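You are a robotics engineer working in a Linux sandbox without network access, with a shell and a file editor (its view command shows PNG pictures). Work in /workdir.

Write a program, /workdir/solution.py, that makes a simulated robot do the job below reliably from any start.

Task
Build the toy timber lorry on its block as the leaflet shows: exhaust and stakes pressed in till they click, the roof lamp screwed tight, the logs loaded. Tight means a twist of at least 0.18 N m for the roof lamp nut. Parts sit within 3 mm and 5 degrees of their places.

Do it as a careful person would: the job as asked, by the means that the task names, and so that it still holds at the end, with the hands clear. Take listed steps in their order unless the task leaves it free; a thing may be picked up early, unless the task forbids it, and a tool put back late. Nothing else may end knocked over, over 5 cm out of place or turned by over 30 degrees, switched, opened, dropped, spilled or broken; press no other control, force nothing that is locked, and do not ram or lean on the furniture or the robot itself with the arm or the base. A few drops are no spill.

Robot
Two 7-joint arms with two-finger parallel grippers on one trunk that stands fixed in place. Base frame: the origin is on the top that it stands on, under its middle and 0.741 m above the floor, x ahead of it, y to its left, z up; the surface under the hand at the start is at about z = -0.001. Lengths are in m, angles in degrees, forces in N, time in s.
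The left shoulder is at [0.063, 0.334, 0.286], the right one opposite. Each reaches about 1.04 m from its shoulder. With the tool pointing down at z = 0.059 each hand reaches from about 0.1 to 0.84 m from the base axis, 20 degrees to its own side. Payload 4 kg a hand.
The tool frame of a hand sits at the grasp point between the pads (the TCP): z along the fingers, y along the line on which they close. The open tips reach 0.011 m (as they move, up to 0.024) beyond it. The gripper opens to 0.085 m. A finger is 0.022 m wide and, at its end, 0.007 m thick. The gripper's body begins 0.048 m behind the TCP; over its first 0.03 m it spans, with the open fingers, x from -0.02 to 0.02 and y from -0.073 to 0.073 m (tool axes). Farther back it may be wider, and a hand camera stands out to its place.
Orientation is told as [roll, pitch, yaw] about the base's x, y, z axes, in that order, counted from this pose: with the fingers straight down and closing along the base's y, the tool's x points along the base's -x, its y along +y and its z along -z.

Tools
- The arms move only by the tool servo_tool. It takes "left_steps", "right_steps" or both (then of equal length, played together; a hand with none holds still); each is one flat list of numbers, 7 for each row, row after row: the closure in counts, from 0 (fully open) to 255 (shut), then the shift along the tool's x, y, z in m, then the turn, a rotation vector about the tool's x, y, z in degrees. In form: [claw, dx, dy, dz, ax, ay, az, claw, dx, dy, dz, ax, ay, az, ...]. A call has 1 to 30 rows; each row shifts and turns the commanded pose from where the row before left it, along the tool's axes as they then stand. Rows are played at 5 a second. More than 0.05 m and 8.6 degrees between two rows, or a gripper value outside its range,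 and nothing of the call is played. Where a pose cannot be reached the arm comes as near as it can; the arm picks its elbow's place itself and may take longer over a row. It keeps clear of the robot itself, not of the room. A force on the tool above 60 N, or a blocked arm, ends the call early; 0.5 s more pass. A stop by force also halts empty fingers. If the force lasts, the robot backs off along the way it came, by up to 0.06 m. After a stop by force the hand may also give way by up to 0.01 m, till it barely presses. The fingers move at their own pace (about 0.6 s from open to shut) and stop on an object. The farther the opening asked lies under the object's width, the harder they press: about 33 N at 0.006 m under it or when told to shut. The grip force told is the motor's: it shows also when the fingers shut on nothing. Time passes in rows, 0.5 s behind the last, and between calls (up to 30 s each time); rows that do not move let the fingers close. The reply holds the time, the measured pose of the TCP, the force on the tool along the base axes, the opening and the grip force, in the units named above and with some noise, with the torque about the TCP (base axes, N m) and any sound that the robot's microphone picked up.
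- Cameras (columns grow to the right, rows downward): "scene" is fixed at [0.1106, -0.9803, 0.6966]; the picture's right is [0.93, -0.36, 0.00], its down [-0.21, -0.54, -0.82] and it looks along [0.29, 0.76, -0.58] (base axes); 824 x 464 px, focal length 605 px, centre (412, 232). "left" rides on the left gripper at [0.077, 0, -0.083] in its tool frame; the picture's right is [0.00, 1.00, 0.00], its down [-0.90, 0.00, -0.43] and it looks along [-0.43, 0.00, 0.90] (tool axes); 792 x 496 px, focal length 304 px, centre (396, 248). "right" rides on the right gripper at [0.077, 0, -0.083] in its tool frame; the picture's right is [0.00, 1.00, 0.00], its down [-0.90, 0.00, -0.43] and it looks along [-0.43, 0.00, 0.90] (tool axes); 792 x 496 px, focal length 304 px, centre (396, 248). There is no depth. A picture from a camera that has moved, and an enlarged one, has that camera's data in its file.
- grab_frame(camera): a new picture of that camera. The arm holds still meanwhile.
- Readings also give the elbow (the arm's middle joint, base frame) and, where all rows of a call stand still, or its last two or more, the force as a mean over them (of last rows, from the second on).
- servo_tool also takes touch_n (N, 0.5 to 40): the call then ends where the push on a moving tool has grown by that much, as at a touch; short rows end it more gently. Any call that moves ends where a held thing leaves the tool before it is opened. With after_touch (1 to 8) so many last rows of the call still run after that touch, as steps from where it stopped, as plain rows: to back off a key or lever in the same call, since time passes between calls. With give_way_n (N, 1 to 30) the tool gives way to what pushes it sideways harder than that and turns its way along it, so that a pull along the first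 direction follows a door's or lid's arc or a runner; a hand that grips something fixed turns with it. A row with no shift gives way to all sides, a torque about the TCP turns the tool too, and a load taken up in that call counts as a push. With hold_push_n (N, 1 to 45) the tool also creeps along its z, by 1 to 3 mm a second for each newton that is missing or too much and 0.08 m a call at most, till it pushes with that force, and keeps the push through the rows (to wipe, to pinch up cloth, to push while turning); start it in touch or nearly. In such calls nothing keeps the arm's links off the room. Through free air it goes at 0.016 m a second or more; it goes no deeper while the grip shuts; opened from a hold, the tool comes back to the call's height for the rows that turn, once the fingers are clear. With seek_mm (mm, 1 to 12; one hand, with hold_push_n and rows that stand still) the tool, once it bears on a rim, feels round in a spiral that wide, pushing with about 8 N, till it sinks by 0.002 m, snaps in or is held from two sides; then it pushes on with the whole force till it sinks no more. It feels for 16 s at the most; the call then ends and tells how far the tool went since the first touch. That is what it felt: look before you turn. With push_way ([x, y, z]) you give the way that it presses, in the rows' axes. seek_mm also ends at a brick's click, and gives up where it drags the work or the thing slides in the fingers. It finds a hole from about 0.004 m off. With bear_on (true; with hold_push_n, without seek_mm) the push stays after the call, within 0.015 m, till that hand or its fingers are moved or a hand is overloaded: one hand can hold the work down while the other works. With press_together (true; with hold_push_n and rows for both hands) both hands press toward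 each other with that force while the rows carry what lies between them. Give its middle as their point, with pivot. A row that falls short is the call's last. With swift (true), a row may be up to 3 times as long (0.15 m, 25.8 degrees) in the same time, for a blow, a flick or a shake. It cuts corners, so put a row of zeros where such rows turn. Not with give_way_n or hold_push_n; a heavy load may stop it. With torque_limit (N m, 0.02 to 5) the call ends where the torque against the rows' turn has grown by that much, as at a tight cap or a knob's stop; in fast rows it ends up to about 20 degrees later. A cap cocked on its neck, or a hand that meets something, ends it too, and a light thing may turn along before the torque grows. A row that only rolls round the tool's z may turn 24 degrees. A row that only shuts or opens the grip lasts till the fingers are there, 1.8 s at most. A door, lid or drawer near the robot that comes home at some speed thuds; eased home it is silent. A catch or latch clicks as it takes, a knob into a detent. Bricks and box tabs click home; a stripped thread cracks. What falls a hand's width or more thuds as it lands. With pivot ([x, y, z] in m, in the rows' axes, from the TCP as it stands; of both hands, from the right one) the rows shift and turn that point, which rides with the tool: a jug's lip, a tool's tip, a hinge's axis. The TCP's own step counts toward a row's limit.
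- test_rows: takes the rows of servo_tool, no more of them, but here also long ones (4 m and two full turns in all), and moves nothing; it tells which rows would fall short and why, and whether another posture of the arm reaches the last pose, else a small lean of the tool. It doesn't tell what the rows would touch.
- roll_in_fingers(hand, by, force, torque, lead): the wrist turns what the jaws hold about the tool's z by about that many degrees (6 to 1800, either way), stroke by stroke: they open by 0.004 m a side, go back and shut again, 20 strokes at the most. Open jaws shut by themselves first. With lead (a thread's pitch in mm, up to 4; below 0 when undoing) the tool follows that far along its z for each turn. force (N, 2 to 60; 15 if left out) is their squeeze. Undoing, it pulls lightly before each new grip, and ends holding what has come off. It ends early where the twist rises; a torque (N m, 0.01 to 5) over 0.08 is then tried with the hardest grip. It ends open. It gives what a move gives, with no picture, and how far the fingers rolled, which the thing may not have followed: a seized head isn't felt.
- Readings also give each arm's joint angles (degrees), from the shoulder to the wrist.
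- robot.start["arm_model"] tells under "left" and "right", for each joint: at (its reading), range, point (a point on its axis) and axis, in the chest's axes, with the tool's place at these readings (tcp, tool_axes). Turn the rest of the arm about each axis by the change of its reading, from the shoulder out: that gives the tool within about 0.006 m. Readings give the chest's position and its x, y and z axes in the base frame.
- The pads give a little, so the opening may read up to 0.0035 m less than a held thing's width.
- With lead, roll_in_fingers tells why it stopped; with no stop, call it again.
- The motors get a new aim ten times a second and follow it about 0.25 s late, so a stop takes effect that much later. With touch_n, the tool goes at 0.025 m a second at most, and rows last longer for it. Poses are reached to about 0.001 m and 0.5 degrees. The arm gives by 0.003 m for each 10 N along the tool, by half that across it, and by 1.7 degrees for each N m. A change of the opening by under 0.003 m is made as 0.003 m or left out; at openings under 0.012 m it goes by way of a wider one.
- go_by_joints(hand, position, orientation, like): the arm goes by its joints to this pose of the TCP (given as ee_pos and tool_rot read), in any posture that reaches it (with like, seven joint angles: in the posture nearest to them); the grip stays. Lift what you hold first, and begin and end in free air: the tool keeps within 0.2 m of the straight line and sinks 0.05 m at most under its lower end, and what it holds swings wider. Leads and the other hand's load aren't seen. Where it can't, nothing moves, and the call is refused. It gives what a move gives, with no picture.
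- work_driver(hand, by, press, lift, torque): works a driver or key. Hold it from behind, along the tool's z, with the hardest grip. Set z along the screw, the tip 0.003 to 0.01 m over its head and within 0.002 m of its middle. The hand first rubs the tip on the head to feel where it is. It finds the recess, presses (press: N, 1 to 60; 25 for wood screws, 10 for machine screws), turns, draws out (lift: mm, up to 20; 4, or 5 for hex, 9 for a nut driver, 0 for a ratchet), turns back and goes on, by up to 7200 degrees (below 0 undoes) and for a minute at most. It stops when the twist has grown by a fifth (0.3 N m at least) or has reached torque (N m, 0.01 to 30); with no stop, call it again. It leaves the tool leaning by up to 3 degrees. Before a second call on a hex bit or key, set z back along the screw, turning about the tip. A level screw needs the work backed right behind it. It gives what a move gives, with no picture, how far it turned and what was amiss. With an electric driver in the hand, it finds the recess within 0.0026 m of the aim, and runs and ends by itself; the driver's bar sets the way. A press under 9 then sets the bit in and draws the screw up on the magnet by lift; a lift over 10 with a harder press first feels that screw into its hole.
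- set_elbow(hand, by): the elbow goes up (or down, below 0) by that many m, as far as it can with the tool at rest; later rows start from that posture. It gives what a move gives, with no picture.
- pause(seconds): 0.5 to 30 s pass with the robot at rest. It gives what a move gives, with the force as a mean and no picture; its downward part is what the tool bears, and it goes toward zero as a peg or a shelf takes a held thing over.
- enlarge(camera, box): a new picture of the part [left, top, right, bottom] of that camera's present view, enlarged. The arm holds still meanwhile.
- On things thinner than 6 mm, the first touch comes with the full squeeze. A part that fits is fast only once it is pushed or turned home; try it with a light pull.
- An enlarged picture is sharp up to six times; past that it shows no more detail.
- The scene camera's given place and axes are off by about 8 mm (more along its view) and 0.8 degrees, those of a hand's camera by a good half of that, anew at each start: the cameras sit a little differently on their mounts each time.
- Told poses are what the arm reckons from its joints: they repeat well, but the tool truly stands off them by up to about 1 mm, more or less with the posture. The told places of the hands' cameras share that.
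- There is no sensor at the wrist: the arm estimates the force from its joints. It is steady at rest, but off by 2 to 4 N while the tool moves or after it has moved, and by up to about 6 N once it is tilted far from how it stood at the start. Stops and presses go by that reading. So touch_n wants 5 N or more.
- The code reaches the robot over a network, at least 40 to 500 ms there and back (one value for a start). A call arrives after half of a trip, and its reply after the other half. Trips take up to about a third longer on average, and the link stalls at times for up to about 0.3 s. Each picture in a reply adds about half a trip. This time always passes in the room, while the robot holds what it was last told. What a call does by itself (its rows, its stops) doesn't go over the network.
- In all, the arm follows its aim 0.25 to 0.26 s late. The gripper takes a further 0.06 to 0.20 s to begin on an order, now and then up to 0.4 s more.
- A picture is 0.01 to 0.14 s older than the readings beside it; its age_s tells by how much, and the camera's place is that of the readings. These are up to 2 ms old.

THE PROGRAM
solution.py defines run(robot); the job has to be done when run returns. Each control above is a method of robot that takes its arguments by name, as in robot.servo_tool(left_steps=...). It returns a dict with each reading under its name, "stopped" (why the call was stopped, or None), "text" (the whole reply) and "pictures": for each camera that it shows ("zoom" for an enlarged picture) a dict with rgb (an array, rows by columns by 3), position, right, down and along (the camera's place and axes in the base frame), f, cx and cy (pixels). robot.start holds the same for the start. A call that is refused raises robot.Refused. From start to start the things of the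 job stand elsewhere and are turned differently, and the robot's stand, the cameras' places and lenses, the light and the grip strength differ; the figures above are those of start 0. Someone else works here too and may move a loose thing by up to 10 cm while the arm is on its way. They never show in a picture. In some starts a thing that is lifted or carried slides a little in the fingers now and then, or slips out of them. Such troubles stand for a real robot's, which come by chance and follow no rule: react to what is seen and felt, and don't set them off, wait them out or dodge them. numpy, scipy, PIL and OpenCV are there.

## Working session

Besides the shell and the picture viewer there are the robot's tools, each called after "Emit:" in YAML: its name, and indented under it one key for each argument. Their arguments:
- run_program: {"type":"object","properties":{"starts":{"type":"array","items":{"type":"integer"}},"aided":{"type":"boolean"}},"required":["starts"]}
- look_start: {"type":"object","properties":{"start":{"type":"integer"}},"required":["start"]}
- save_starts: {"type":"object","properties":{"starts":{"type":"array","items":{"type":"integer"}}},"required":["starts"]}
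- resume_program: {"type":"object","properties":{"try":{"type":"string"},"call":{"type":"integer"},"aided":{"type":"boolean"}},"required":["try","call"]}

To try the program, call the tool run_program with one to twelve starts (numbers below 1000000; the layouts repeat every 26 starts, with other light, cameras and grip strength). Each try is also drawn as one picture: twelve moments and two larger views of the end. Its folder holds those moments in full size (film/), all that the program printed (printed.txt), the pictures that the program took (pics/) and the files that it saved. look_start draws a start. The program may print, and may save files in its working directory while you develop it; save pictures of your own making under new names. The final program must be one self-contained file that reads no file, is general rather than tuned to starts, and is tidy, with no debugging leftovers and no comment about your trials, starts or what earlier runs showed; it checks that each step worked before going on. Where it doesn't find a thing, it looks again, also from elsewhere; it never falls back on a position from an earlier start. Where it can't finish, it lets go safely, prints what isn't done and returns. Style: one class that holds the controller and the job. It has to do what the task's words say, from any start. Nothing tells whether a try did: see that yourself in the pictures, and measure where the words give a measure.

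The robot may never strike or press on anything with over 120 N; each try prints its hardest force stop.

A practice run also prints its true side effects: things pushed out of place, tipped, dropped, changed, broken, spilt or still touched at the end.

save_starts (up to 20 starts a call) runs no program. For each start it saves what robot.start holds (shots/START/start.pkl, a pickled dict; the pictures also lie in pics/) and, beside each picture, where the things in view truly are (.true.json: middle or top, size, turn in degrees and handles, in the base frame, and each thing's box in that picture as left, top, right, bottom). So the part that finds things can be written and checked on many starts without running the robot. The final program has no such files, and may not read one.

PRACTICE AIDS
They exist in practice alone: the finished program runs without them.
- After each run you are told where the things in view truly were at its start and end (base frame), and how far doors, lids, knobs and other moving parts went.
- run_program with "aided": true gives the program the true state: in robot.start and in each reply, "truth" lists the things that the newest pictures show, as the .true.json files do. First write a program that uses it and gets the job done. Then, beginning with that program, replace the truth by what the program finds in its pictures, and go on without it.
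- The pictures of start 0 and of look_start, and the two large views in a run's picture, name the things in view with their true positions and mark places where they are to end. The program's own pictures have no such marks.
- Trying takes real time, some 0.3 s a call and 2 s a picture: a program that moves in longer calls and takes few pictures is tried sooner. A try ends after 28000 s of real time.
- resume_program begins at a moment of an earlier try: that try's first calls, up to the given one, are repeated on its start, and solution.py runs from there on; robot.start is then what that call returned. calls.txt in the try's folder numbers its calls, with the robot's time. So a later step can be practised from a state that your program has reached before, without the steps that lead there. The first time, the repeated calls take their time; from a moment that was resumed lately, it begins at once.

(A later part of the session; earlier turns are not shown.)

```bash
cd /workdir/dev; cat src/70_job*
```

```text
    # ------------------------------------------------------------ choosing a grip

    def stances(self, hand, tools, lift, most_lean=60):
        """A first cost for each of an array of tool poses: infinite where the arm cannot hold it or lift from it."""
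        lean = np.degrees(np.arccos(np.clip(-tools[..., 2, 2], -1, 1)))
        slope = np.degrees(np.arcsin(np.clip(np.abs(tools[..., 2, 1]), 0, 1)))
        cost, possible = np.full(lean.shape, np.inf), (lean < most_lean + 2) & (slope < 36)
        if possible.any():
            joints, margin = posture(self.arms[hand], [tools[possible], raised(tools[possible], lift)])
            cost[possible] = np.where(margin.min(axis=0) > 4, strain(joints, margin).max(axis=0), np.inf)
        for other, pose in self.avoided:
            if other == hand:
                cost[(np.abs(tools[..., :3, 3] - pose[:3, 3]).max(axis=-1) < 0.02)
                     & (np.abs(tools[..., :3, :3] - pose[:3, :3]).max(axis=(-1, -2)) < 0.25)] = np.inf
        return cost + 4 * lean / most_lean + slope / 5

    def crowding(self, hand, tool, width, opening, bodies):
        """A cost for how little room the hand has on its way to a tool pose; infinite where it would touch."""
        gap = self.room_for(hand, tool, width, bodies, far=6 * MM)
        for lift in (0, 0.012, 0.03, 0.06, 0.1):
            if gap > 0.8 * MM:
                gap = min(gap, self.room_for(hand, backed(tool, lift), opening, bodies, far=6 * MM))
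        return 0.1 * (6 - gap / MM) ** 2 if gap > 0.8 * MM else np.inf

    def best_stance(self, hand, tools, costs, width, plays, bodies, limit):
        """The cheapest of the tool poses, room included: its cost, its index and the opening for the fingers."""
        best = (limit, None, None)
        for i in np.argsort(costs)[:40]:
            for rank, play in enumerate(plays):
                if costs[i] + rank * 0.7 < best[0]:
                    cost = costs[i] + rank * 0.7 + self.crowding(hand, tools[i], width, min(width + play, OPEN), bodies)
                    if cost < best[0]:
                        best = (cost, i, min(width + play, OPEN))
        return best

    def plan(self, thing, wish, hands=HANDS, near=None, bodies=None):
        """The best hand and grip to take a part up and put it at one of the wished poses, or None.

        For a rough wish a makeshift will do, and a part that lies aslant may be gripped as if it lay level.
        """
        grips, bodies = grips_of(thing.kind), bodies or self.bodies(thing)
        spins, level = symmetries(thing.kind), unspun(thing.kind, squared(thing.kind, thing.pose), thing.pose)
        poses = np.concatenate([pose @ spins for pose in [thing.pose] + [level] * int(wish.rough and offset(level, thing.pose)[1] > 6)])
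        picks, puts = poses @ grips.poses[:, None], wish.goals @ grips.poses[:, None]
        detour = 0 if near is None else (np.abs(picks - near) @ (0.5, 0.5, 0.5, 10)).sum(axis=-1)
        options = []
        for hand in hands:
            pick_costs = self.stances(hand, picks, 0.07) + detour + MAKESHIFT * (np.arange(len(poses)) >= len(spins))
            useful = np.flatnonzero(np.isfinite(pick_costs).any(axis=1) & (wish.rough | (grips.costs < MAKESHIFT)))
            put_costs = self.stances(hand, puts[useful], wish.lift, wish.lean) + wish.costs
            for g, costs in zip(useful, put_costs):
                own = grips.costs[g] + 0.3 * (hand in self.parked)
                options.append((own + pick_costs[g].min() + costs.min(), own, hand, g, pick_costs[g], costs))
        best = SimpleNamespace(cost=1000.0)
        for count, (least, own, hand, g, pick_costs, put_costs) in enumerate(sorted(options, key=lambda option: option[0])):
            if least > best.cost - 0.05 or count > (60 if best.cost < 1000 else 400):
                break
            width, model = grips.widths[g], hand_model(round(grips.widths[g] / MM) + 7)
            if clearance(apply(grips.poses[g], model.points), model.radii, [(thing.shape, np.eye(4))]) < 2.4 * MM:
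                continue
            pick, i, opening = self.best_stance(hand, picks[g], pick_costs, width, (0.014, 7 * MM), bodies,
                                                best.cost - own - put_costs.min())
            if i is not None:
                put, j, _ = self.best_stance(hand, puts[g], put_costs, width, (6 * MM,), bodies, best.cost - own - pick)
                if j is not None:
                    best = SimpleNamespace(cost=own + pick + put, hand=hand, grip=grips.poses[g], width=width, opening=opening,
                                           tool=picks[g, i], goal=wish.goals[j])
        self.log("plan", thing.kind, *([best.hand, "%.1f" % best.cost, "grip", pp(best.grip), "pick", pp(best.tool), "put", pp(best.goal @ best.grip), round(best.opening / MM)] if best.cost < 1000 else ["NONE"]))  #DBG
        return best if best.cost < 1000 else None

    def seat(self, step):
        """Where the step's part belongs, going by the part that takes it."""
        return self.of_kind(step.host)[0].pose @ shift(*step.place - np.array(ORIGINS[step.host]) * MM)

    def seat_wish(self, step):
        """The poses at which the step's part may be let go; a log may roll the last bit down beside its neighbour."""
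        drops, spins = np.array([0, 4, 8, 11, 13, 16] if step.kind == "log" else [0]), symmetries(step.kind)
        spins = spins[::3] if step.kind == "log" else spins
        return SimpleNamespace(goals=np.concatenate([raised(self.seat(step), drop * MM) @ spins for drop in drops]),
                               costs=np.repeat(drops / 3, len(spins)), lift=step.depth + 0.02, rough=False,
                               lean={"nut": 1, "stake": 45, "exhaust": 45}.get(step.kind, 60))

    def righting(self, pose, bodies):
        """A cost for reaching a part that lies on its side with the hand leaning toward the part's top."""
        heading = np.degrees(np.arctan2(pose[1, 2], pose[0, 2]))
        place = apply(pose, 0.04 * Z) + 0.03 * Z
        tools = np.array([tool_pose(place, heading, 45), tool_pose(place, heading + 180, -45)])
        return min(self.best_stance(hand, tools, self.stances(hand, tools, 0.04), 0.03, (0,), bodies, 20)[0] for hand in HANDS)

    def rest_wish(self, thing, count, spins):
        """Poses at which a part can be laid down on a bare piece of the board, the right way up for choice.

        The more often a part has been tried, the more freely its place is chosen.
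        """
        cell, bodies, dice = 5 * MM, self.bodies(thing), np.random.default_rng(abs(thing.tries))
        ticks = [np.arange(-half - cell, half + 2 * cell, cell) for half in BOARD_SIZE / 2]
        spots = apply(self.board, grid(*ticks, [0]))
        bare = np.abs(top_of(bodies, spots) - spots[:, 2]) < MM
        room = cv2.distanceTransform(np.uint8(bare).reshape(len(ticks[0]), -1), cv2.DIST_L2, 3) * cell
        goals, costs, face_costs = [], [], (70 * (thing.kind in PRESS_FITS), 70, 30, 30, 30, 30)
        for face, yaw in grid(RESTS[thing.kind], range(0, 360, 30)):
            rest = turn(Z, yaw) @ resting(thing.shape, FACES[face])
            least = cv2.erode(room, footprint(thing.shape, rest, cell), borderType=cv2.BORDER_CONSTANT, borderValue=0).ravel()
            prices = np.where(least > 0.01, np.maximum(0.05 - least, 0) * 150, np.inf) + face_costs[face]
            prices += np.linalg.norm((spots - MIDDLE)[:, :2], axis=1) * 10 + dice.uniform(0, 4) * max(thing.tries - 1, 0)
            for _ in range(count):
                i = prices.argmin()
                goal = shift(*spots[i]) @ pose_of(self.board[:3, :3]) @ rest
                sideways = face > 1 and thing.kind not in LOOSE_FITS and np.isfinite(prices[i])
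                goals.append(goal @ spins)
                costs += [prices[i] + (self.righting(goal, bodies) if sideways else 0)] * len(spins)
                prices[np.linalg.norm(spots - spots[i], axis=1) < 0.12] = np.inf
        return SimpleNamespace(goals=np.concatenate(goals), costs=np.array(costs), lift=0.05, rough=True, lean=60)

    # ------------------------------------------------------------ taking a part up

    def go_to(self, hand, tool):
        """Travels to a pose that the plan needs; where the arm cannot, later plans keep away from it."""
        try:
            self.travel(hand, tool)
        except Unreached:
            self.avoided.append((hand, tool))
            raise

    def free(self, hand, tool, room=0.012):
        return (posture(self.arms[hand], tool)[1] > 4
                and self.room_for(hand, tool, self.width(hand), self.bodies(), self.load(hand)) > room)

    def hover_over(self, thing, hand, tool):
        """A pose over the grip from which the hand's camera sees the part."""
        top = apply(thing.pose, thing.shape.box)[:, 2].max()
        for height in (0.045, 0.03, 0.015):
            hover = backed(tool, max(min(top, tool[2, 3] + 0.04) + height + finger_reach(self.width(hand)) - tool[2, 3], 0.04))
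            if posture(self.arms[hand], hover)[1] > 4:
                break
        return hover

    def side_view(self, thing, hand, tool):
        """A view of a part from beside the line of the grip, with the hand turned as for the grip."""
        heart, span = apply(thing.pose, thing.shape.heart), max(0.21, 2.6 * thing.shape.size)
        poses = [pose_of(tool[:3, :3], heart - tool[:3, :3] @ (far * span * unit(SIGHT + (x, y, 0)) + self.mounts[hand][:3, 3]))
                 for far in (1, 1.3) for x, y in ((0, 0.4), (0, -0.4), (0.2, 0), (-0.25, 0.4), (-0.25, -0.4))]
        for pose in poses:
            if self.free(hand, pose, 0.02):
                self.go_to(hand, pose)
                self.settle()
                return self.photograph(hand, self.around(thing))
        return self.look_at(heart, span, self.around(thing), hands=[hand])

    def approach(self, thing, wish):
        """Looks closely at a part and brings a hand over it; tells the plan, or None where no grip serves the wish."""
        plan = self.plan(thing, wish)
        if plan is None:
            return None
        hand = plan.hand
        self.set_fingers(hand, plan.opening)
        views = [self.side_view(thing, hand, plan.tool)]
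        self.locate(thing, views)
        if not thing.clear and thing.kind == "bonnet":
            self.inspect(thing, views)
        for _ in range(4):
            plan = self.plan(thing, wish, [hand], plan.tool)
            if plan is None:
                return None
            hover = self.hover_over(thing, hand, plan.tool)
            if len(views) > 1 and self.arrived(hand, hover, 0.02, 12):
                return plan
            self.go_to(hand, hover)
            self.settle()
            views = [views[0], self.photograph(hand, self.around(thing))]
            self.locate(thing, views, 6 * MM)
            if not thing.clear:
                self.inspect(thing, views)
        raise Trouble(f"the {thing.kind} does not keep still")

    def take(self, thing, wish):
        """Grips a part so that the wish can be met, and lifts it; tells the plan, or None."""
        plan = self.approach(thing, wish)
        if plan is None:
            return None
        hand = plan.hand
        if abs(self.width(hand) - plan.opening) > 2 * MM:
            self.set_fingers(hand, plan.opening)
        self.follow(hand, [backed(plan.tool, 0.035)], 0.012, 4)
        stopped = self.follow(hand, [backed(plan.tool, 0.03), backed(plan.tool, 8 * MM)], 4 * MM, touch_n=8)
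        stopped = stopped or self.follow(hand, [plan.tool], 2.5 * MM, touch_n=8)
        if not stopped and not self.arrived(hand, plan.tool, 1.5 * MM, 1.5):
            self.log("  short", pp(inverse(plan.tool) @ self.tool(hand)))  #DBG
            stopped = self.follow(hand, [plan.tool], 2.5 * MM, touch_n=8)
        if not self.arrived(hand, plan.tool, 2.5 * MM):
            self.log("  short", pp(inverse(plan.tool) @ self.tool(hand)))  #DBG
            self.avoided += [] if "force" in (stopped or "") else [(hand, plan.tool)]
            self.follow(hand, [backed(self.tool(hand), 0.06)], 0.015)
            raise Trouble(f"the fingers do not get down to the {thing.kind}")
        self.set_fingers(hand, 0)
        self.log("gripped", thing.kind, "width %.1f of %.1f" % (self.width(hand) / MM, plan.width / MM), "off", pp(inverse(plan.tool) @ self.tool(hand)), self.reading[hand + "_grip_force"])  #DBG
        if abs(self.width(hand) - plan.width) > 5 * MM:
            self.set_fingers(hand, plan.opening)
            self.follow(hand, [backed(self.tool(hand), 0.06)], 0.015)
            raise Trouble(f"the fingers have not got the {thing.kind}")
        missed = inverse(self.tool(hand)) @ plan.tool
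        thing.in_hand, thing.width, thing.hand = shift(missed[0, 3], 0, missed[2, 3]) @ inverse(plan.grip), plan.width, hand
        self.held = thing
        self.lift(hand)
        return plan

    def lift(self, hand):
        """Lifts the held part straight up, until it is over all that stands under or through it."""
        start, thing = self.tool(hand), self.held
        body = apply(start @ thing.in_hand, grid(*map(np.arange, thing.shape.low, thing.shape.high + 4 * MM, [4 * MM] * 3)))
        rise = np.clip(top_of(self.bodies(), body).max() + 0.012 - body[:, 2].min(), 0.04, 0.16)
        self.follow(hand, [raised(start, 0.015)], 5 * MM)
        self.check_hold(hand)
        self.follow(hand, [raised(start, rise)], 0.012)
        self.check_hold(hand)

    def check_hold(self, hand):
        """Notices a part that has slipped out of the fingers, and looks for it."""
        thing = self.held
        if thing and thing.hand == hand and self.width(hand) < thing.width - 6 * MM:
            self.held, near = None, self.tool(hand)[:3, 3]
            self.log("DROPPED", thing.kind, near)  #DBG
            self.follow(hand, [raised(self.tool(hand), 0.05)], 0.015)
            self.set_fingers(hand, 0.06)
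            self.lose(thing, near)
            raise Trouble(f"the {thing.kind} slipped out")

    def fit_in_hand(self, view):
        """Fits the held part to a view and notes how it lies in the hand.

        The outline of a small round part tells little of its distance, so that is taken to slide only up or down.
        """
        thing, tool, small = self.held, view.tool, self.held.kind in UPRIGHTS
        up = backed(tool, 1)[:3, 3] - tool[:3, 3]
        axes = np.c_[np.cross(tool[:3, 1], up), tool[:3, 1], up]
        spread = [0.1 * MM, 0.3 * MM, MM, 0.3, 0.2, 0.3] if small else [2 * MM, 0.3 * MM, 2 * MM, 1, 4, 1]
        found = fit(thing.shape, tool @ thing.in_hand, [view], spread, reach=2 * MM, axes=axes)
        if found.share < 0.7:
            poses = [tool @ turn(Y, angle) @ thing.in_hand for angle in np.arange(-12, 13) * min(0.15 / thing.shape.size, 2)]
            shifts = grid([0] if small else np.arange(-12, 13), [0], np.arange(-16, 9)) * MM @ axes.T
            slid = fit(thing.shape, best_match(thing.shape, poses, shifts, [view], 1.2 * MM)[0], [view], spread, reach=2 * MM, axes=axes)
            found = slid if slid.share > found.share + 0.12 * small else found
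        self.log("in hand", thing.kind, pp(inverse(tool) @ found.pose @ inverse(thing.in_hand)), "%.2f" % found.share)  #DBG
        if found.share > 0.45:
            thing.in_hand = unspun(thing.kind, inverse(tool) @ found.pose, thing.in_hand)
        return found.share > 0.45

    def let_go(self, hand, rise=0.07):
        thing, self.held = self.held, None
        thing.pose = self.tool(hand) @ thing.in_hand
        self.set_fingers(hand, thing.width + 6 * MM)
        self.follow(hand, [backed(self.tool(hand), 0.03)], 8 * MM)
        self.follow(hand, [raised(self.tool(hand), rise - 0.03)], 0.02)
```

```bash
cd /workdir/dev; cat src/75_mount*
```

```text
    def held_view(self, hand, points):
        """A view of the held part together with the given points."""
        self.settle()
        self.check_hold(hand)
        thing = self.held
        thing.pose = self.tool(hand) @ thing.in_hand
        view = self.photograph(hand, np.r_[self.around(thing, 0.012), points])
        thing.clear = self.fit_in_hand(view)
        view.covers.append((thing.shape, view.tool @ thing.in_hand))
        return view

    def feel_down(self, hand, tool, start, end=-2.5 * MM, force=6):
        """Lowers the tool from one height over a pose toward another; tells the height at which it comes to bear."""
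        self.follow(hand, [raised(tool, start + 2 * MM)], 4 * MM, 2)
        self.follow(hand, [raised(tool, start)], 1.2 * MM, 2)
        heights = [start]
        while heights[-1] > end:
            heights.append(heights[-1] - (3 * MM if 0.014 < heights[-1] < start - 0.018 else MM))
        self.follow(hand, [raised(tool, height) for height in heights[1:]], touch_n=force)
        self.check_hold(hand)
        self.log("  down", pp(inverse(tool) @ self.tool(hand)), self.reading[hand + "_contact_force"])  #DBG
        return self.tool(hand)[2, 3] - tool[2, 3]

    def put_down(self):
        """Lays the held part down on a bare piece of the board."""
        thing, hand = self.held, self.held.hand
        self.lift(hand)
        wish = self.rest_wish(thing, 3, symmetries(thing.kind))
        for _ in range(8):
            tools = wish.goals @ inverse(thing.in_hand)
            costs = self.stances(hand, tools, wish.lift) + wish.costs
            for fall in (0, 6 * MM, 0.015, 0.03):
                _, i, _ = self.best_stance(hand, raised(tools, fall), costs, thing.width, (6 * MM,), self.bodies(), np.inf)
                if i is not None:
                    break
            else:
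                break
            goal = wish.goals[i]
            self.log("put down at", pp(goal), "tool", pp(tools[i]))  #DBG
            site = apply(goal, grid(*np.linspace(thing.shape.low - 0.01, thing.shape.high + 0.01, 9).T))
            site[:, 2] = self.board[2, 3]
            try:
                self.go_to(hand, raised(tools[i], 0.05))
            except Unreached:
                site = None
            if site is not None:
                view = self.held_view(hand, site)
                seen = site[in_sight(view, site, self.screens())]
                if (np.abs(hues_at(view, seen) - view.mat)[:, 1] > 0.12).sum() <= 0.08 * len(seen):
                    self.feel_down(hand, goal @ inverse(thing.in_hand), 8 * MM if thing.clear else 0.045, -6 * MM)
                    thing.clear = False
                    return self.let_go(hand)
            wish.costs[np.linalg.norm(wish.goals[:, :2, 3] - goal[:2, 3], axis=1) < 0.05] = np.inf
        self.follow(hand, [raised(self.tool(hand), self.board[2, 3] - self.tool(hand)[2, 3])], 4 * MM, touch_n=6)
        thing.clear = False
        self.let_go(hand)

    def clear_way(self, thing, wish):
        """Lays aside a loose part that keeps the hand from meeting the wish for this one."""
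        loose = [other for other in self.things if not other.placed and other is not thing]
        plan = self.plan(thing, wish, bodies=self.bodies(thing, *loose))
        for other in loose if plan else []:
            if any(np.isinf(self.crowding(plan.hand, tool, plan.width, plan.opening, [(other.shape, other.pose)]))
                   for tool in (plan.tool, plan.goal @ plan.grip)) and self.lay_anew(other):
                return True
        return False

    def lay_anew(self, thing):
        """Takes a part up in any way and lays it down where, and as, it is easier to grip."""
        if self.take(thing, self.rest_wish(thing, 2, symmetries(thing.kind)[::9])):
            self.put_down()
            return True
        return False

    def touch_top(self, hand, tool):
        """Sets the shut fingertips down at a tool pose, and tells whether they bear on something there."""
        self.go_to(hand, raised(tool, 0.035))
        self.set_fingers(hand, 0)
        return self.feel_down(hand, tool, 0.015, -7 * MM) > -4 * MM

    def leave_top(self, hand):
        self.follow(hand, [raised(self.aims[hand], 0.06)], 0.01)
        self.set_fingers(hand, 0.05)

    def drag_out(self, thing):
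        """Rolls or drags a part away from what it lies against, with the shut fingertips on its top; tells if there was room."""
        bodies, skin = self.bodies(thing), apply(thing.pose, skin_of(thing.kind))
        spots = self.ground(self.around(thing, 0.05)).reshape(-1, 3)
        walls = spots[top_of(bodies, spots) > skin[:, 2].min() + 3 * MM]
        top = apply(thing.pose, thing.shape.heart)
        top[2] = max(top_of([(thing.shape, thing.pose)], top[None])[0], top[2])
        sides = [unit(side * axis * (1, 1, 0)) for axis in thing.pose[:3, :3].T if abs(axis[2]) < 0.7 for side in (1, -1)]
        way = min(sides, key=lambda way: np.exp(-cdist((skin + 0.014 * way)[:, :2], walls[:, :2]) / 0.01).sum() - way @ (MIDDLE - top))
        choices = grid((0, 180), (0, -15, 15, -30, 30), (0, -0.2, 0.2))
        along = np.cross(Z, way) * np.ptp(skin @ np.cross(Z, way))
        tools = np.array([tool_pose(top - 7 * MM * way + aside * along, np.degrees(np.arctan2(way[1], way[0])) + flip, 0, roll)
                          @ shift(z=-finger_reach(0) - abs(roll) * 0.12 * MM) for flip, roll, aside in choices])
        stroke = shift(*0.028 * way)
        bodies += [(shape, inverse(stroke) @ pose) for shape, pose in bodies]
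        for hand in sorted(HANDS, key=lambda hand: self.stances(hand, tools, 0.04).min()):
            i = self.best_stance(hand, tools, self.stances(hand, tools, 0.04) + 5 * np.abs(choices[:, 2]), 0, (0,), bodies, np.inf)[1]
            if i is not None:
                self.log("drag", thing.kind, hand, pp(tools[i]), way)  #DBG
                self.set_fingers(hand, 0)
                if self.touch_top(hand, tools[i]):
                    self.follow(hand, [stroke @ self.aims[hand]], 1.5 * MM, hold_push_n=6)
                self.leave_top(hand)
                thing.pose = shift(*0.014 * way) @ thing.pose
                self.inspect(thing)
                return True
        return False

    def fetch(self, step):
        """Takes up a part for the step and tells the plan; None if something had to be found or moved first."""
        wish = self.seat_wish(step)
        loose = sorted((thing for thing in self.of_kind(step.kind) if not thing.placed),
                       key=lambda thing: (thing.tries, offset(thing.pose, self.seat(step))[0]))
        if not loose:
            return self.search(step.kind, self.board[:3, 3])
        block = self.of_kind("block")[0]
        loose = [thing for thing in loose
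                 if np.isfinite(top_of([(block.shape, block.pose)], apply(thing.pose, [thing.shape.heart]))[0])] or loose
        for thing in loose:
            thing.tries += 1
            plan = self.take(thing, wish)
            if plan:
                return plan
        for thing in loose:
            self.inspect(thing)
            plan = self.take(thing, wish)
            if plan or self.clear_way(thing, wish) or self.lay_anew(thing):
                return plan
        if not any(self.clear_way(thing, self.rest_wish(thing, 2, symmetries(thing.kind)[::9])) or self.drag_out(thing)
                   for thing in loose):
            raise Trouble(f"the {step.kind} lies where no hand can grip it")

    # ------------------------------------------------------------ putting a part on the lorry

    def fit_lorry(self, views, host="block", reach=0.03):
        """Fits the block with what is built on it, and then the part that takes the next one."""
        built, block = [thing for thing in self.things if thing.placed], self.of_kind("block")[0]
        whole = merged([(block.shape, np.zeros(3))] + [(step.part.shape, step.place) for step in self.steps
                                                       if step.part and step.kind not in LOOSE_FITS])
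        others, level = self.screens(*built), [5 * MM, 5 * MM, 0.5 * MM, 0.1, 0.1, 3]
        screens = others + [(thing.shape, thing.pose) for thing in built if thing.kind in LOOSE_FITS]
        found = fit(whole, block.pose, views, level, screens, 3 * MM)
        if found.share < 0.68:
            poses = [block.pose @ turn(Z, angle * reach / 0.03) for angle in range(-10, 11)]
            start = best_match(whole, poses, square(reach, reach / 20), views, reach / 15, others, 150)[0]
            found = max(found, fit(whole, start, views, level, others, reach / 10), key=lambda one: one.share - 0.1 * (one is not found))
        self.log("lorry", pp(inverse(block.pose) @ found.pose), "%.2f" % found.share)  #DBG
        if found.share < 0.5:
            return False
        moved = found.pose @ np.linalg.inv(block.pose)
        for thing in built:
            thing.pose = moved @ thing.pose
        if host != "block":
            host = self.of_kind(host)[0]
            host.pose = fit(host.shape, block.pose @ shift(*np.array(ORIGINS[host.kind]) * MM), views,
                            [0.4 * MM, 0.4 * MM, 0.1 * MM, 0.05, 0.05, 0.3], self.screens(host), MM).pose
            self.log("host", host.kind, pp(inverse(block.pose) @ host.pose))  #DBG
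        return True

    def lorry_views(self, span, count=2):
        """Views of the whole lorry from either side."""
        block = self.of_kind("block")[0]
        points = apply(block.pose, corners((-0.45 * span, -0.25 * span, 0), (0.45 * span, 0.25 * span, 0.14)))
        ways = [unit(block.pose[:3, :3] @ way) for way in ((0.15, 0.5, -1), (-0.15, -0.5, -1))]
        return [self.look_at(apply(block.pose, 0.06 * Z), span, points, way=way) for way in ways[:count]]

    def find_lorry(self):
        for span in (0.36, 0.5):
            if self.fit_lorry(self.lorry_views(span), reach=span - 0.3):
                self.block_lost = False
                return
        raise Trouble("the block is nowhere to be seen")

    def seating(self, step, spin):
        """The tool pose that seats the held part, aimed at the mouth of its seat."""
        return raised(self.seat(step) @ shift(z=step.depth) @ spin @ inverse(self.held.in_hand), -step.depth)

    def sight_seat(self, hand, step, views):
        views = views + [self.held_view(hand, apply(self.seat(step), corners((-0.045, -0.04, 0), (0.045, 0.04, 0.01))))]
        if not self.held.clear:
            raise Trouble(f"the {step.kind} is not to be seen in the hand")
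        if not self.fit_lorry(views, step.host):
            self.block_lost = True
            raise Trouble("the block is not where it was")
        return views

    def line_up(self, hand, step, spin):
        """Brings the held part over its seat by sight, and tells the tool pose that seats it."""
        above, views = step.depth + 0.012, []
        hover = raised(self.seating(step, spin), above)
        asides = [raised(shift(*(hover[:3, :2] @ way) * (1, 1, 0)) @ hover, up) for up in (0.015, 0.05)
                  for way in ((-0.03, 0.06), (-0.03, -0.06), (0, 0.06), (0, -0.06), (-0.06, 0))]
        for pose in [pose for pose in asides if self.free(hand, pose)][:1]:
            self.go_to(hand, pose)
            views = self.sight_seat(hand, step, [])
        for _ in range(4):
            self.go_to(hand, raised(self.seating(step, spin), above))
            self.sight_seat(hand, step, views)
            tool = self.seating(step, spin)
            if self.room_for(hand, tool, self.held.width, self.bodies()) < -MM:
                break
            if self.arrived(hand, raised(tool, above), 4 * MM, 3):
                return tool
        raise Trouble(f"the {step.kind} lies badly in the fingers")

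    def centred(self, hand, tool, height, way):
        """Feels to either end of the play that the bolt has in the held part, and tells the tool pose midway."""
        ends = []
        for side in (1, -1):
            self.follow(hand, [raised(shift(*side * 2.5 * MM * way) @ tool, height)], MM)
            ends.append((self.tool(hand) - tool)[:3, 3] @ way)
        self.log("  walls", np.array(ends) / MM)  #DBG
        return shift(*np.mean(ends) * way) @ tool

    def peck(self, hand, step, tool, enough, count):
        """Lowers the held part into its seat; where it catches, tries again a little to the side. Tells if it got in."""
        along, across = self.seat(step)[:3, :2].T
        around = [np.sqrt(k) * 0.6 * MM * turn(Z, 137.5 * k)[:3, 0] for k in range(count)]
        asides, lowest, start = list(around), np.inf, step.depth + 3 * MM
        while asides:
            aside = shift(*asides.pop(0)) @ tool
            height = self.feel_down(hand, aside, start)
            if height < enough:
                return True
            start = height + 3 * MM
            if height < min(lowest, step.depth) - 4 * MM:
                tool, asides, lowest = aside, list(around), height
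                if step.depth > 0.05 and abs(step.depth - THREAD - height) < 4 * MM:
                    tool = self.centred(hand, tool, start, along)
                    asides = [y * MM * across for y in (0, 0.5, -0.5, 0, 0.9, -0.9, 0.3, -0.3, 1.3, -1.3) * 2]
        return False

    def touch_rim(self, hand, step, tool):
        """Feels for the face beside a seat's mouth, and tells the tool pose, corrected along the camera's line of sight, or None."""
        thing, seat = self.held, self.seat(step)
        ways = [unit(tool[:3, 1] * (side, side, 0)) for side in (1, -1)]
        way = max(ways, key=lambda way: self.room_for(hand, raised(shift(*4 * MM * way) @ tool, step.depth), thing.width,
                                                      self.bodies(), far=3 * MM) - MM * way @ seat[:3, 1] * np.sign(step.place[1]))
        error = self.feel_down(hand, shift(*4 * MM * way) @ tool, step.depth + 5 * MM, step.depth - 7 * MM) - step.depth
        sight = apply(thing.in_hand, np.zeros(3)) - self.mounts[hand][:3, 3]
        sight = tool[:3, :3] @ sight
        self.log("  rim error %.1f" % (error / MM))  #DBG
        self.follow(hand, [raised(self.tool(hand), 3 * MM)])
        if abs(error) > 6 * MM:
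            return None
        return shift(*sight / min(sight[2], -0.7 * np.linalg.norm(sight)) * error) @ tool

    def trim(self, hand, tool, way):
        """Shifts the tool along a level line until its reading agrees with the pose."""
        for _ in range(3):
            error = (tool - self.tool(hand))[:3, 3] @ way
            self.log("  trim %.1f" % (error / MM))  #DBG
            if abs(error) > 0.5 * MM:
                self.follow(hand, [shift(*error * way) @ self.aims[hand]], MM)

    def insert(self, hand, step, spin):
        """Lowers the held part into its seat, or a press fit or the nut into its mouth; tells the tool pose that seats it."""
        for count in (7, 12, 18):
            tool, enough = self.line_up(hand, step, spin), 4.5 * MM
            if step.kind in UPRIGHTS:
                tool, enough = self.touch_rim(hand, step, tool), step.depth - 2 * MM
            got_in = tool is not None and self.peck(hand, step, tool, enough, count)
            if step.kind not in SPINS:
                self.held_view(hand, np.zeros((0, 3)))
                metres, degrees = offset(self.tool(hand) @ self.held.in_hand, self.seat(step))
                got_in = metres < (5 if got_in else 2.5) * MM and degrees < 2
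            if got_in:
                return tool
            self.lift(hand)
        raise Trouble(f"the {step.kind} does not go into its seat")

    def push_in(self, hand, tool):
        """Pushes the held press fit down until it clicks or slides in the fingers."""
        at = raised(self.aims[hand], tool[2, 3] - self.aims[hand][2, 3])
        for beyond in (4, 7, 10, 13, 16):
            if self.clicked() or self.tool(hand)[2, 3] < tool[2, 3] - 2.5 * MM:
                break
            self.follow(hand, [raised(at, -beyond * MM)], 1.5 * MM)
            self.log("  push", beyond, pp(inverse(tool) @ self.tool(hand)), self.reading[hand + "_contact_force"], self.heard)  #DBG
        self.follow(hand, [raised(at, self.tool(hand)[2, 3] - at[2, 3])], 4 * MM)

    def clicked(self):
        return "snap" in self.heard or "click" in self.heard

    def press_top(self, thing):
        """Presses on a part that stands in its hole with the shut fingertips, harder each time until it clicks."""
        top = apply(thing.pose, thing.shape.high * Z) + finger_reach(0) * Z
        hand, tools = thing.hand, np.array([tool_pose(top, yaw) for yaw in range(0, 360, 10)])
        costs = self.stances(hand, tools, 0.04) + np.abs(tools - self.tool(hand)).sum(axis=(1, 2)) / 4
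        _, i, _ = self.best_stance(hand, tools, costs, 0, (0,), self.bodies(thing), np.inf)
        if i is None:
            return
        if self.touch_top(hand, tools[i]):
            for force in (25, 35, 45):
                if not self.clicked():
                    self.follow(hand, [self.aims[hand]] * 8, hold_push_n=force)
                    self.log("  press", force, pp(inverse(tools[i]) @ self.tool(hand)), self.reading[hand + "_contact_force"], self.heard)  #DBG
        self.leave_top(hand)

    def screw_down(self, hand):
        """Turns the nut, which stands on the bolt's tip, until it has twice withstood the twist; tells whether it did."""
        thing, self.held = self.held, None
        start, turned, stops = self.tool(hand), 0.0, 0
        for _ in range(10):
            reply = self.command("roll_in_fingers", hand=hand, by=90 if stops else 720, force=20, torque=TWIST, lead=PITCH / MM)
            self.log("ROLL", pp(inverse(start) @ self.tool(hand)), self.width(hand), reply.get("fingers rolled"))  #DBG
            turned += abs(reply.get("fingers rolled", 0))
            stops = stops + 1 if "twist" in (reply["stopped"] or "") else 0
            if stops == 2 or "nothing" in (reply["stopped"] or ""):
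                break
            self.set_fingers(hand, thing.width + 9 * MM)
            sunk = min(turned / 360 * PITCH, 8 * MM)
            self.follow(hand, [raised(unspun("nut", start, self.tool(hand)), -sunk)], 2 * MM)
        thing.in_hand = inverse(self.tool(hand)) @ raised(start, -8 * MM) @ thing.in_hand
        self.held = thing
        return stops == 2

    def sits(self, step, thing, views):
        """Whether the views show the part at the step's place."""
        seat = self.seat(step)
        found = fit(thing.shape, seat, views, [2 * MM, 2 * MM, 0.7 * MM, 2, 2, 2], self.screens(thing), 3 * MM)
        pose = unspun(thing.kind, found.pose, seat)
        self.log("SITS", thing.kind, pp(inverse(seat) @ pose), "%.2f" % found.share)  #DBG
        return found.share > (0.45 if thing.kind == "log" else 0.55) and all(np.less(offset(pose, seat), (2.6 * MM, 4)))

    def confirm(self, step, thing):
        """Checks by sight that a part is at its place: from where the hand is, and in doubt from both sides."""
        self.settle()
        if not self.sits(step, thing, [self.photograph(thing.hand, self.around(thing, 0.03))]):
            views = self.lorry_views(0.28)
            if not (self.fit_lorry(views, step.host) and self.sits(step, thing, views)):
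                self.locate(thing, views, 0.02)
                raise Trouble(f"the {thing.kind} has not stayed at its place")

    def mount(self, step):
        """Fetches the step's part, puts it in its place and checks it."""
        if self.block_lost:
            self.find_lorry()
        plan = self.fetch(step)
        if plan is None:
            return
        thing, hand, self.heard, step.doubt = self.held, plan.hand, "", None
        tool = self.insert(hand, step, inverse(self.seat(step)) @ plan.goal)
        if step.kind in PRESS_FITS:
            self.push_in(hand, tool)
        elif step.kind == "log":
            self.trim(hand, tool, self.seat(step)[:3, 0])
        elif step.kind == "nut" and not self.screw_down(hand):
            step.doubt = "it did not get tight"
        self.let_go(hand)
        thing.pose, thing.tries = self.seat(step), -1
        if step.kind in PRESS_FITS and not self.clicked():
            self.press_top(thing)
            step.doubt = None if self.clicked() else "it did not click"
        if step.kind not in PRESS_FITS or step.doubt:
            self.confirm(step, thing)
        step.part, thing.placed = thing, True

    # ------------------------------------------------------------ the job

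    def persist(self, action, done, tries):
        """Repeats an action, with the hands emptied first, until it is done."""
        for _ in range(tries):
            if done():
                break
            try:
                if self.held:
                    self.put_down()
                action()
            except (Trouble, ValueError) as trouble:
                self.log("TROUBLE", trouble, "" if isinstance(trouble, Trouble) else __import__("traceback").format_exc())  #DBG
                self.trouble = str(trouble)
        return done()

    def get_ready(self):
        """Sets up the cameras and finds the block and the parts."""
        self.things = []
        self.wake()
        self.survey()
        for kind in COUNTS:
            self.persist(lambda: self.search(kind, self.board[:3, 3]), lambda: not self.missing(kind), self.missing(kind))
        for block in self.of_kind("block"):
            self.inspect(block)
            block.placed = True

    def build(self):
        if self.persist(self.get_ready, lambda: any(thing.placed for thing in self.things), 3):
            for step in self.steps:
                self.log("=== STEP", step.kind, step.place)  #DBG
                if not self.persist(lambda: self.mount(step), lambda: step.part, 12):
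                    step.doubt = self.trouble
                    break
        self.persist(lambda: [self.park(hand) for hand in HANDS], lambda: len(self.parked) == 2, 4)
        if self.steps[-1].part:  #DBG
            views = self.lorry_views(0.28); self.fit_lorry(views); [self.sits(step, step.part, views) for step in self.steps]; [self.park(hand) for hand in HANDS]  #DBG
        self.report()

    def report(self):
        undone = [f"{step.kind} ({step.doubt})" if step.doubt else step.kind for step in self.steps if step.doubt or not step.part]
        print("Not done: " + ", ".join(undone) if undone else "The lorry is built and loaded.")
```

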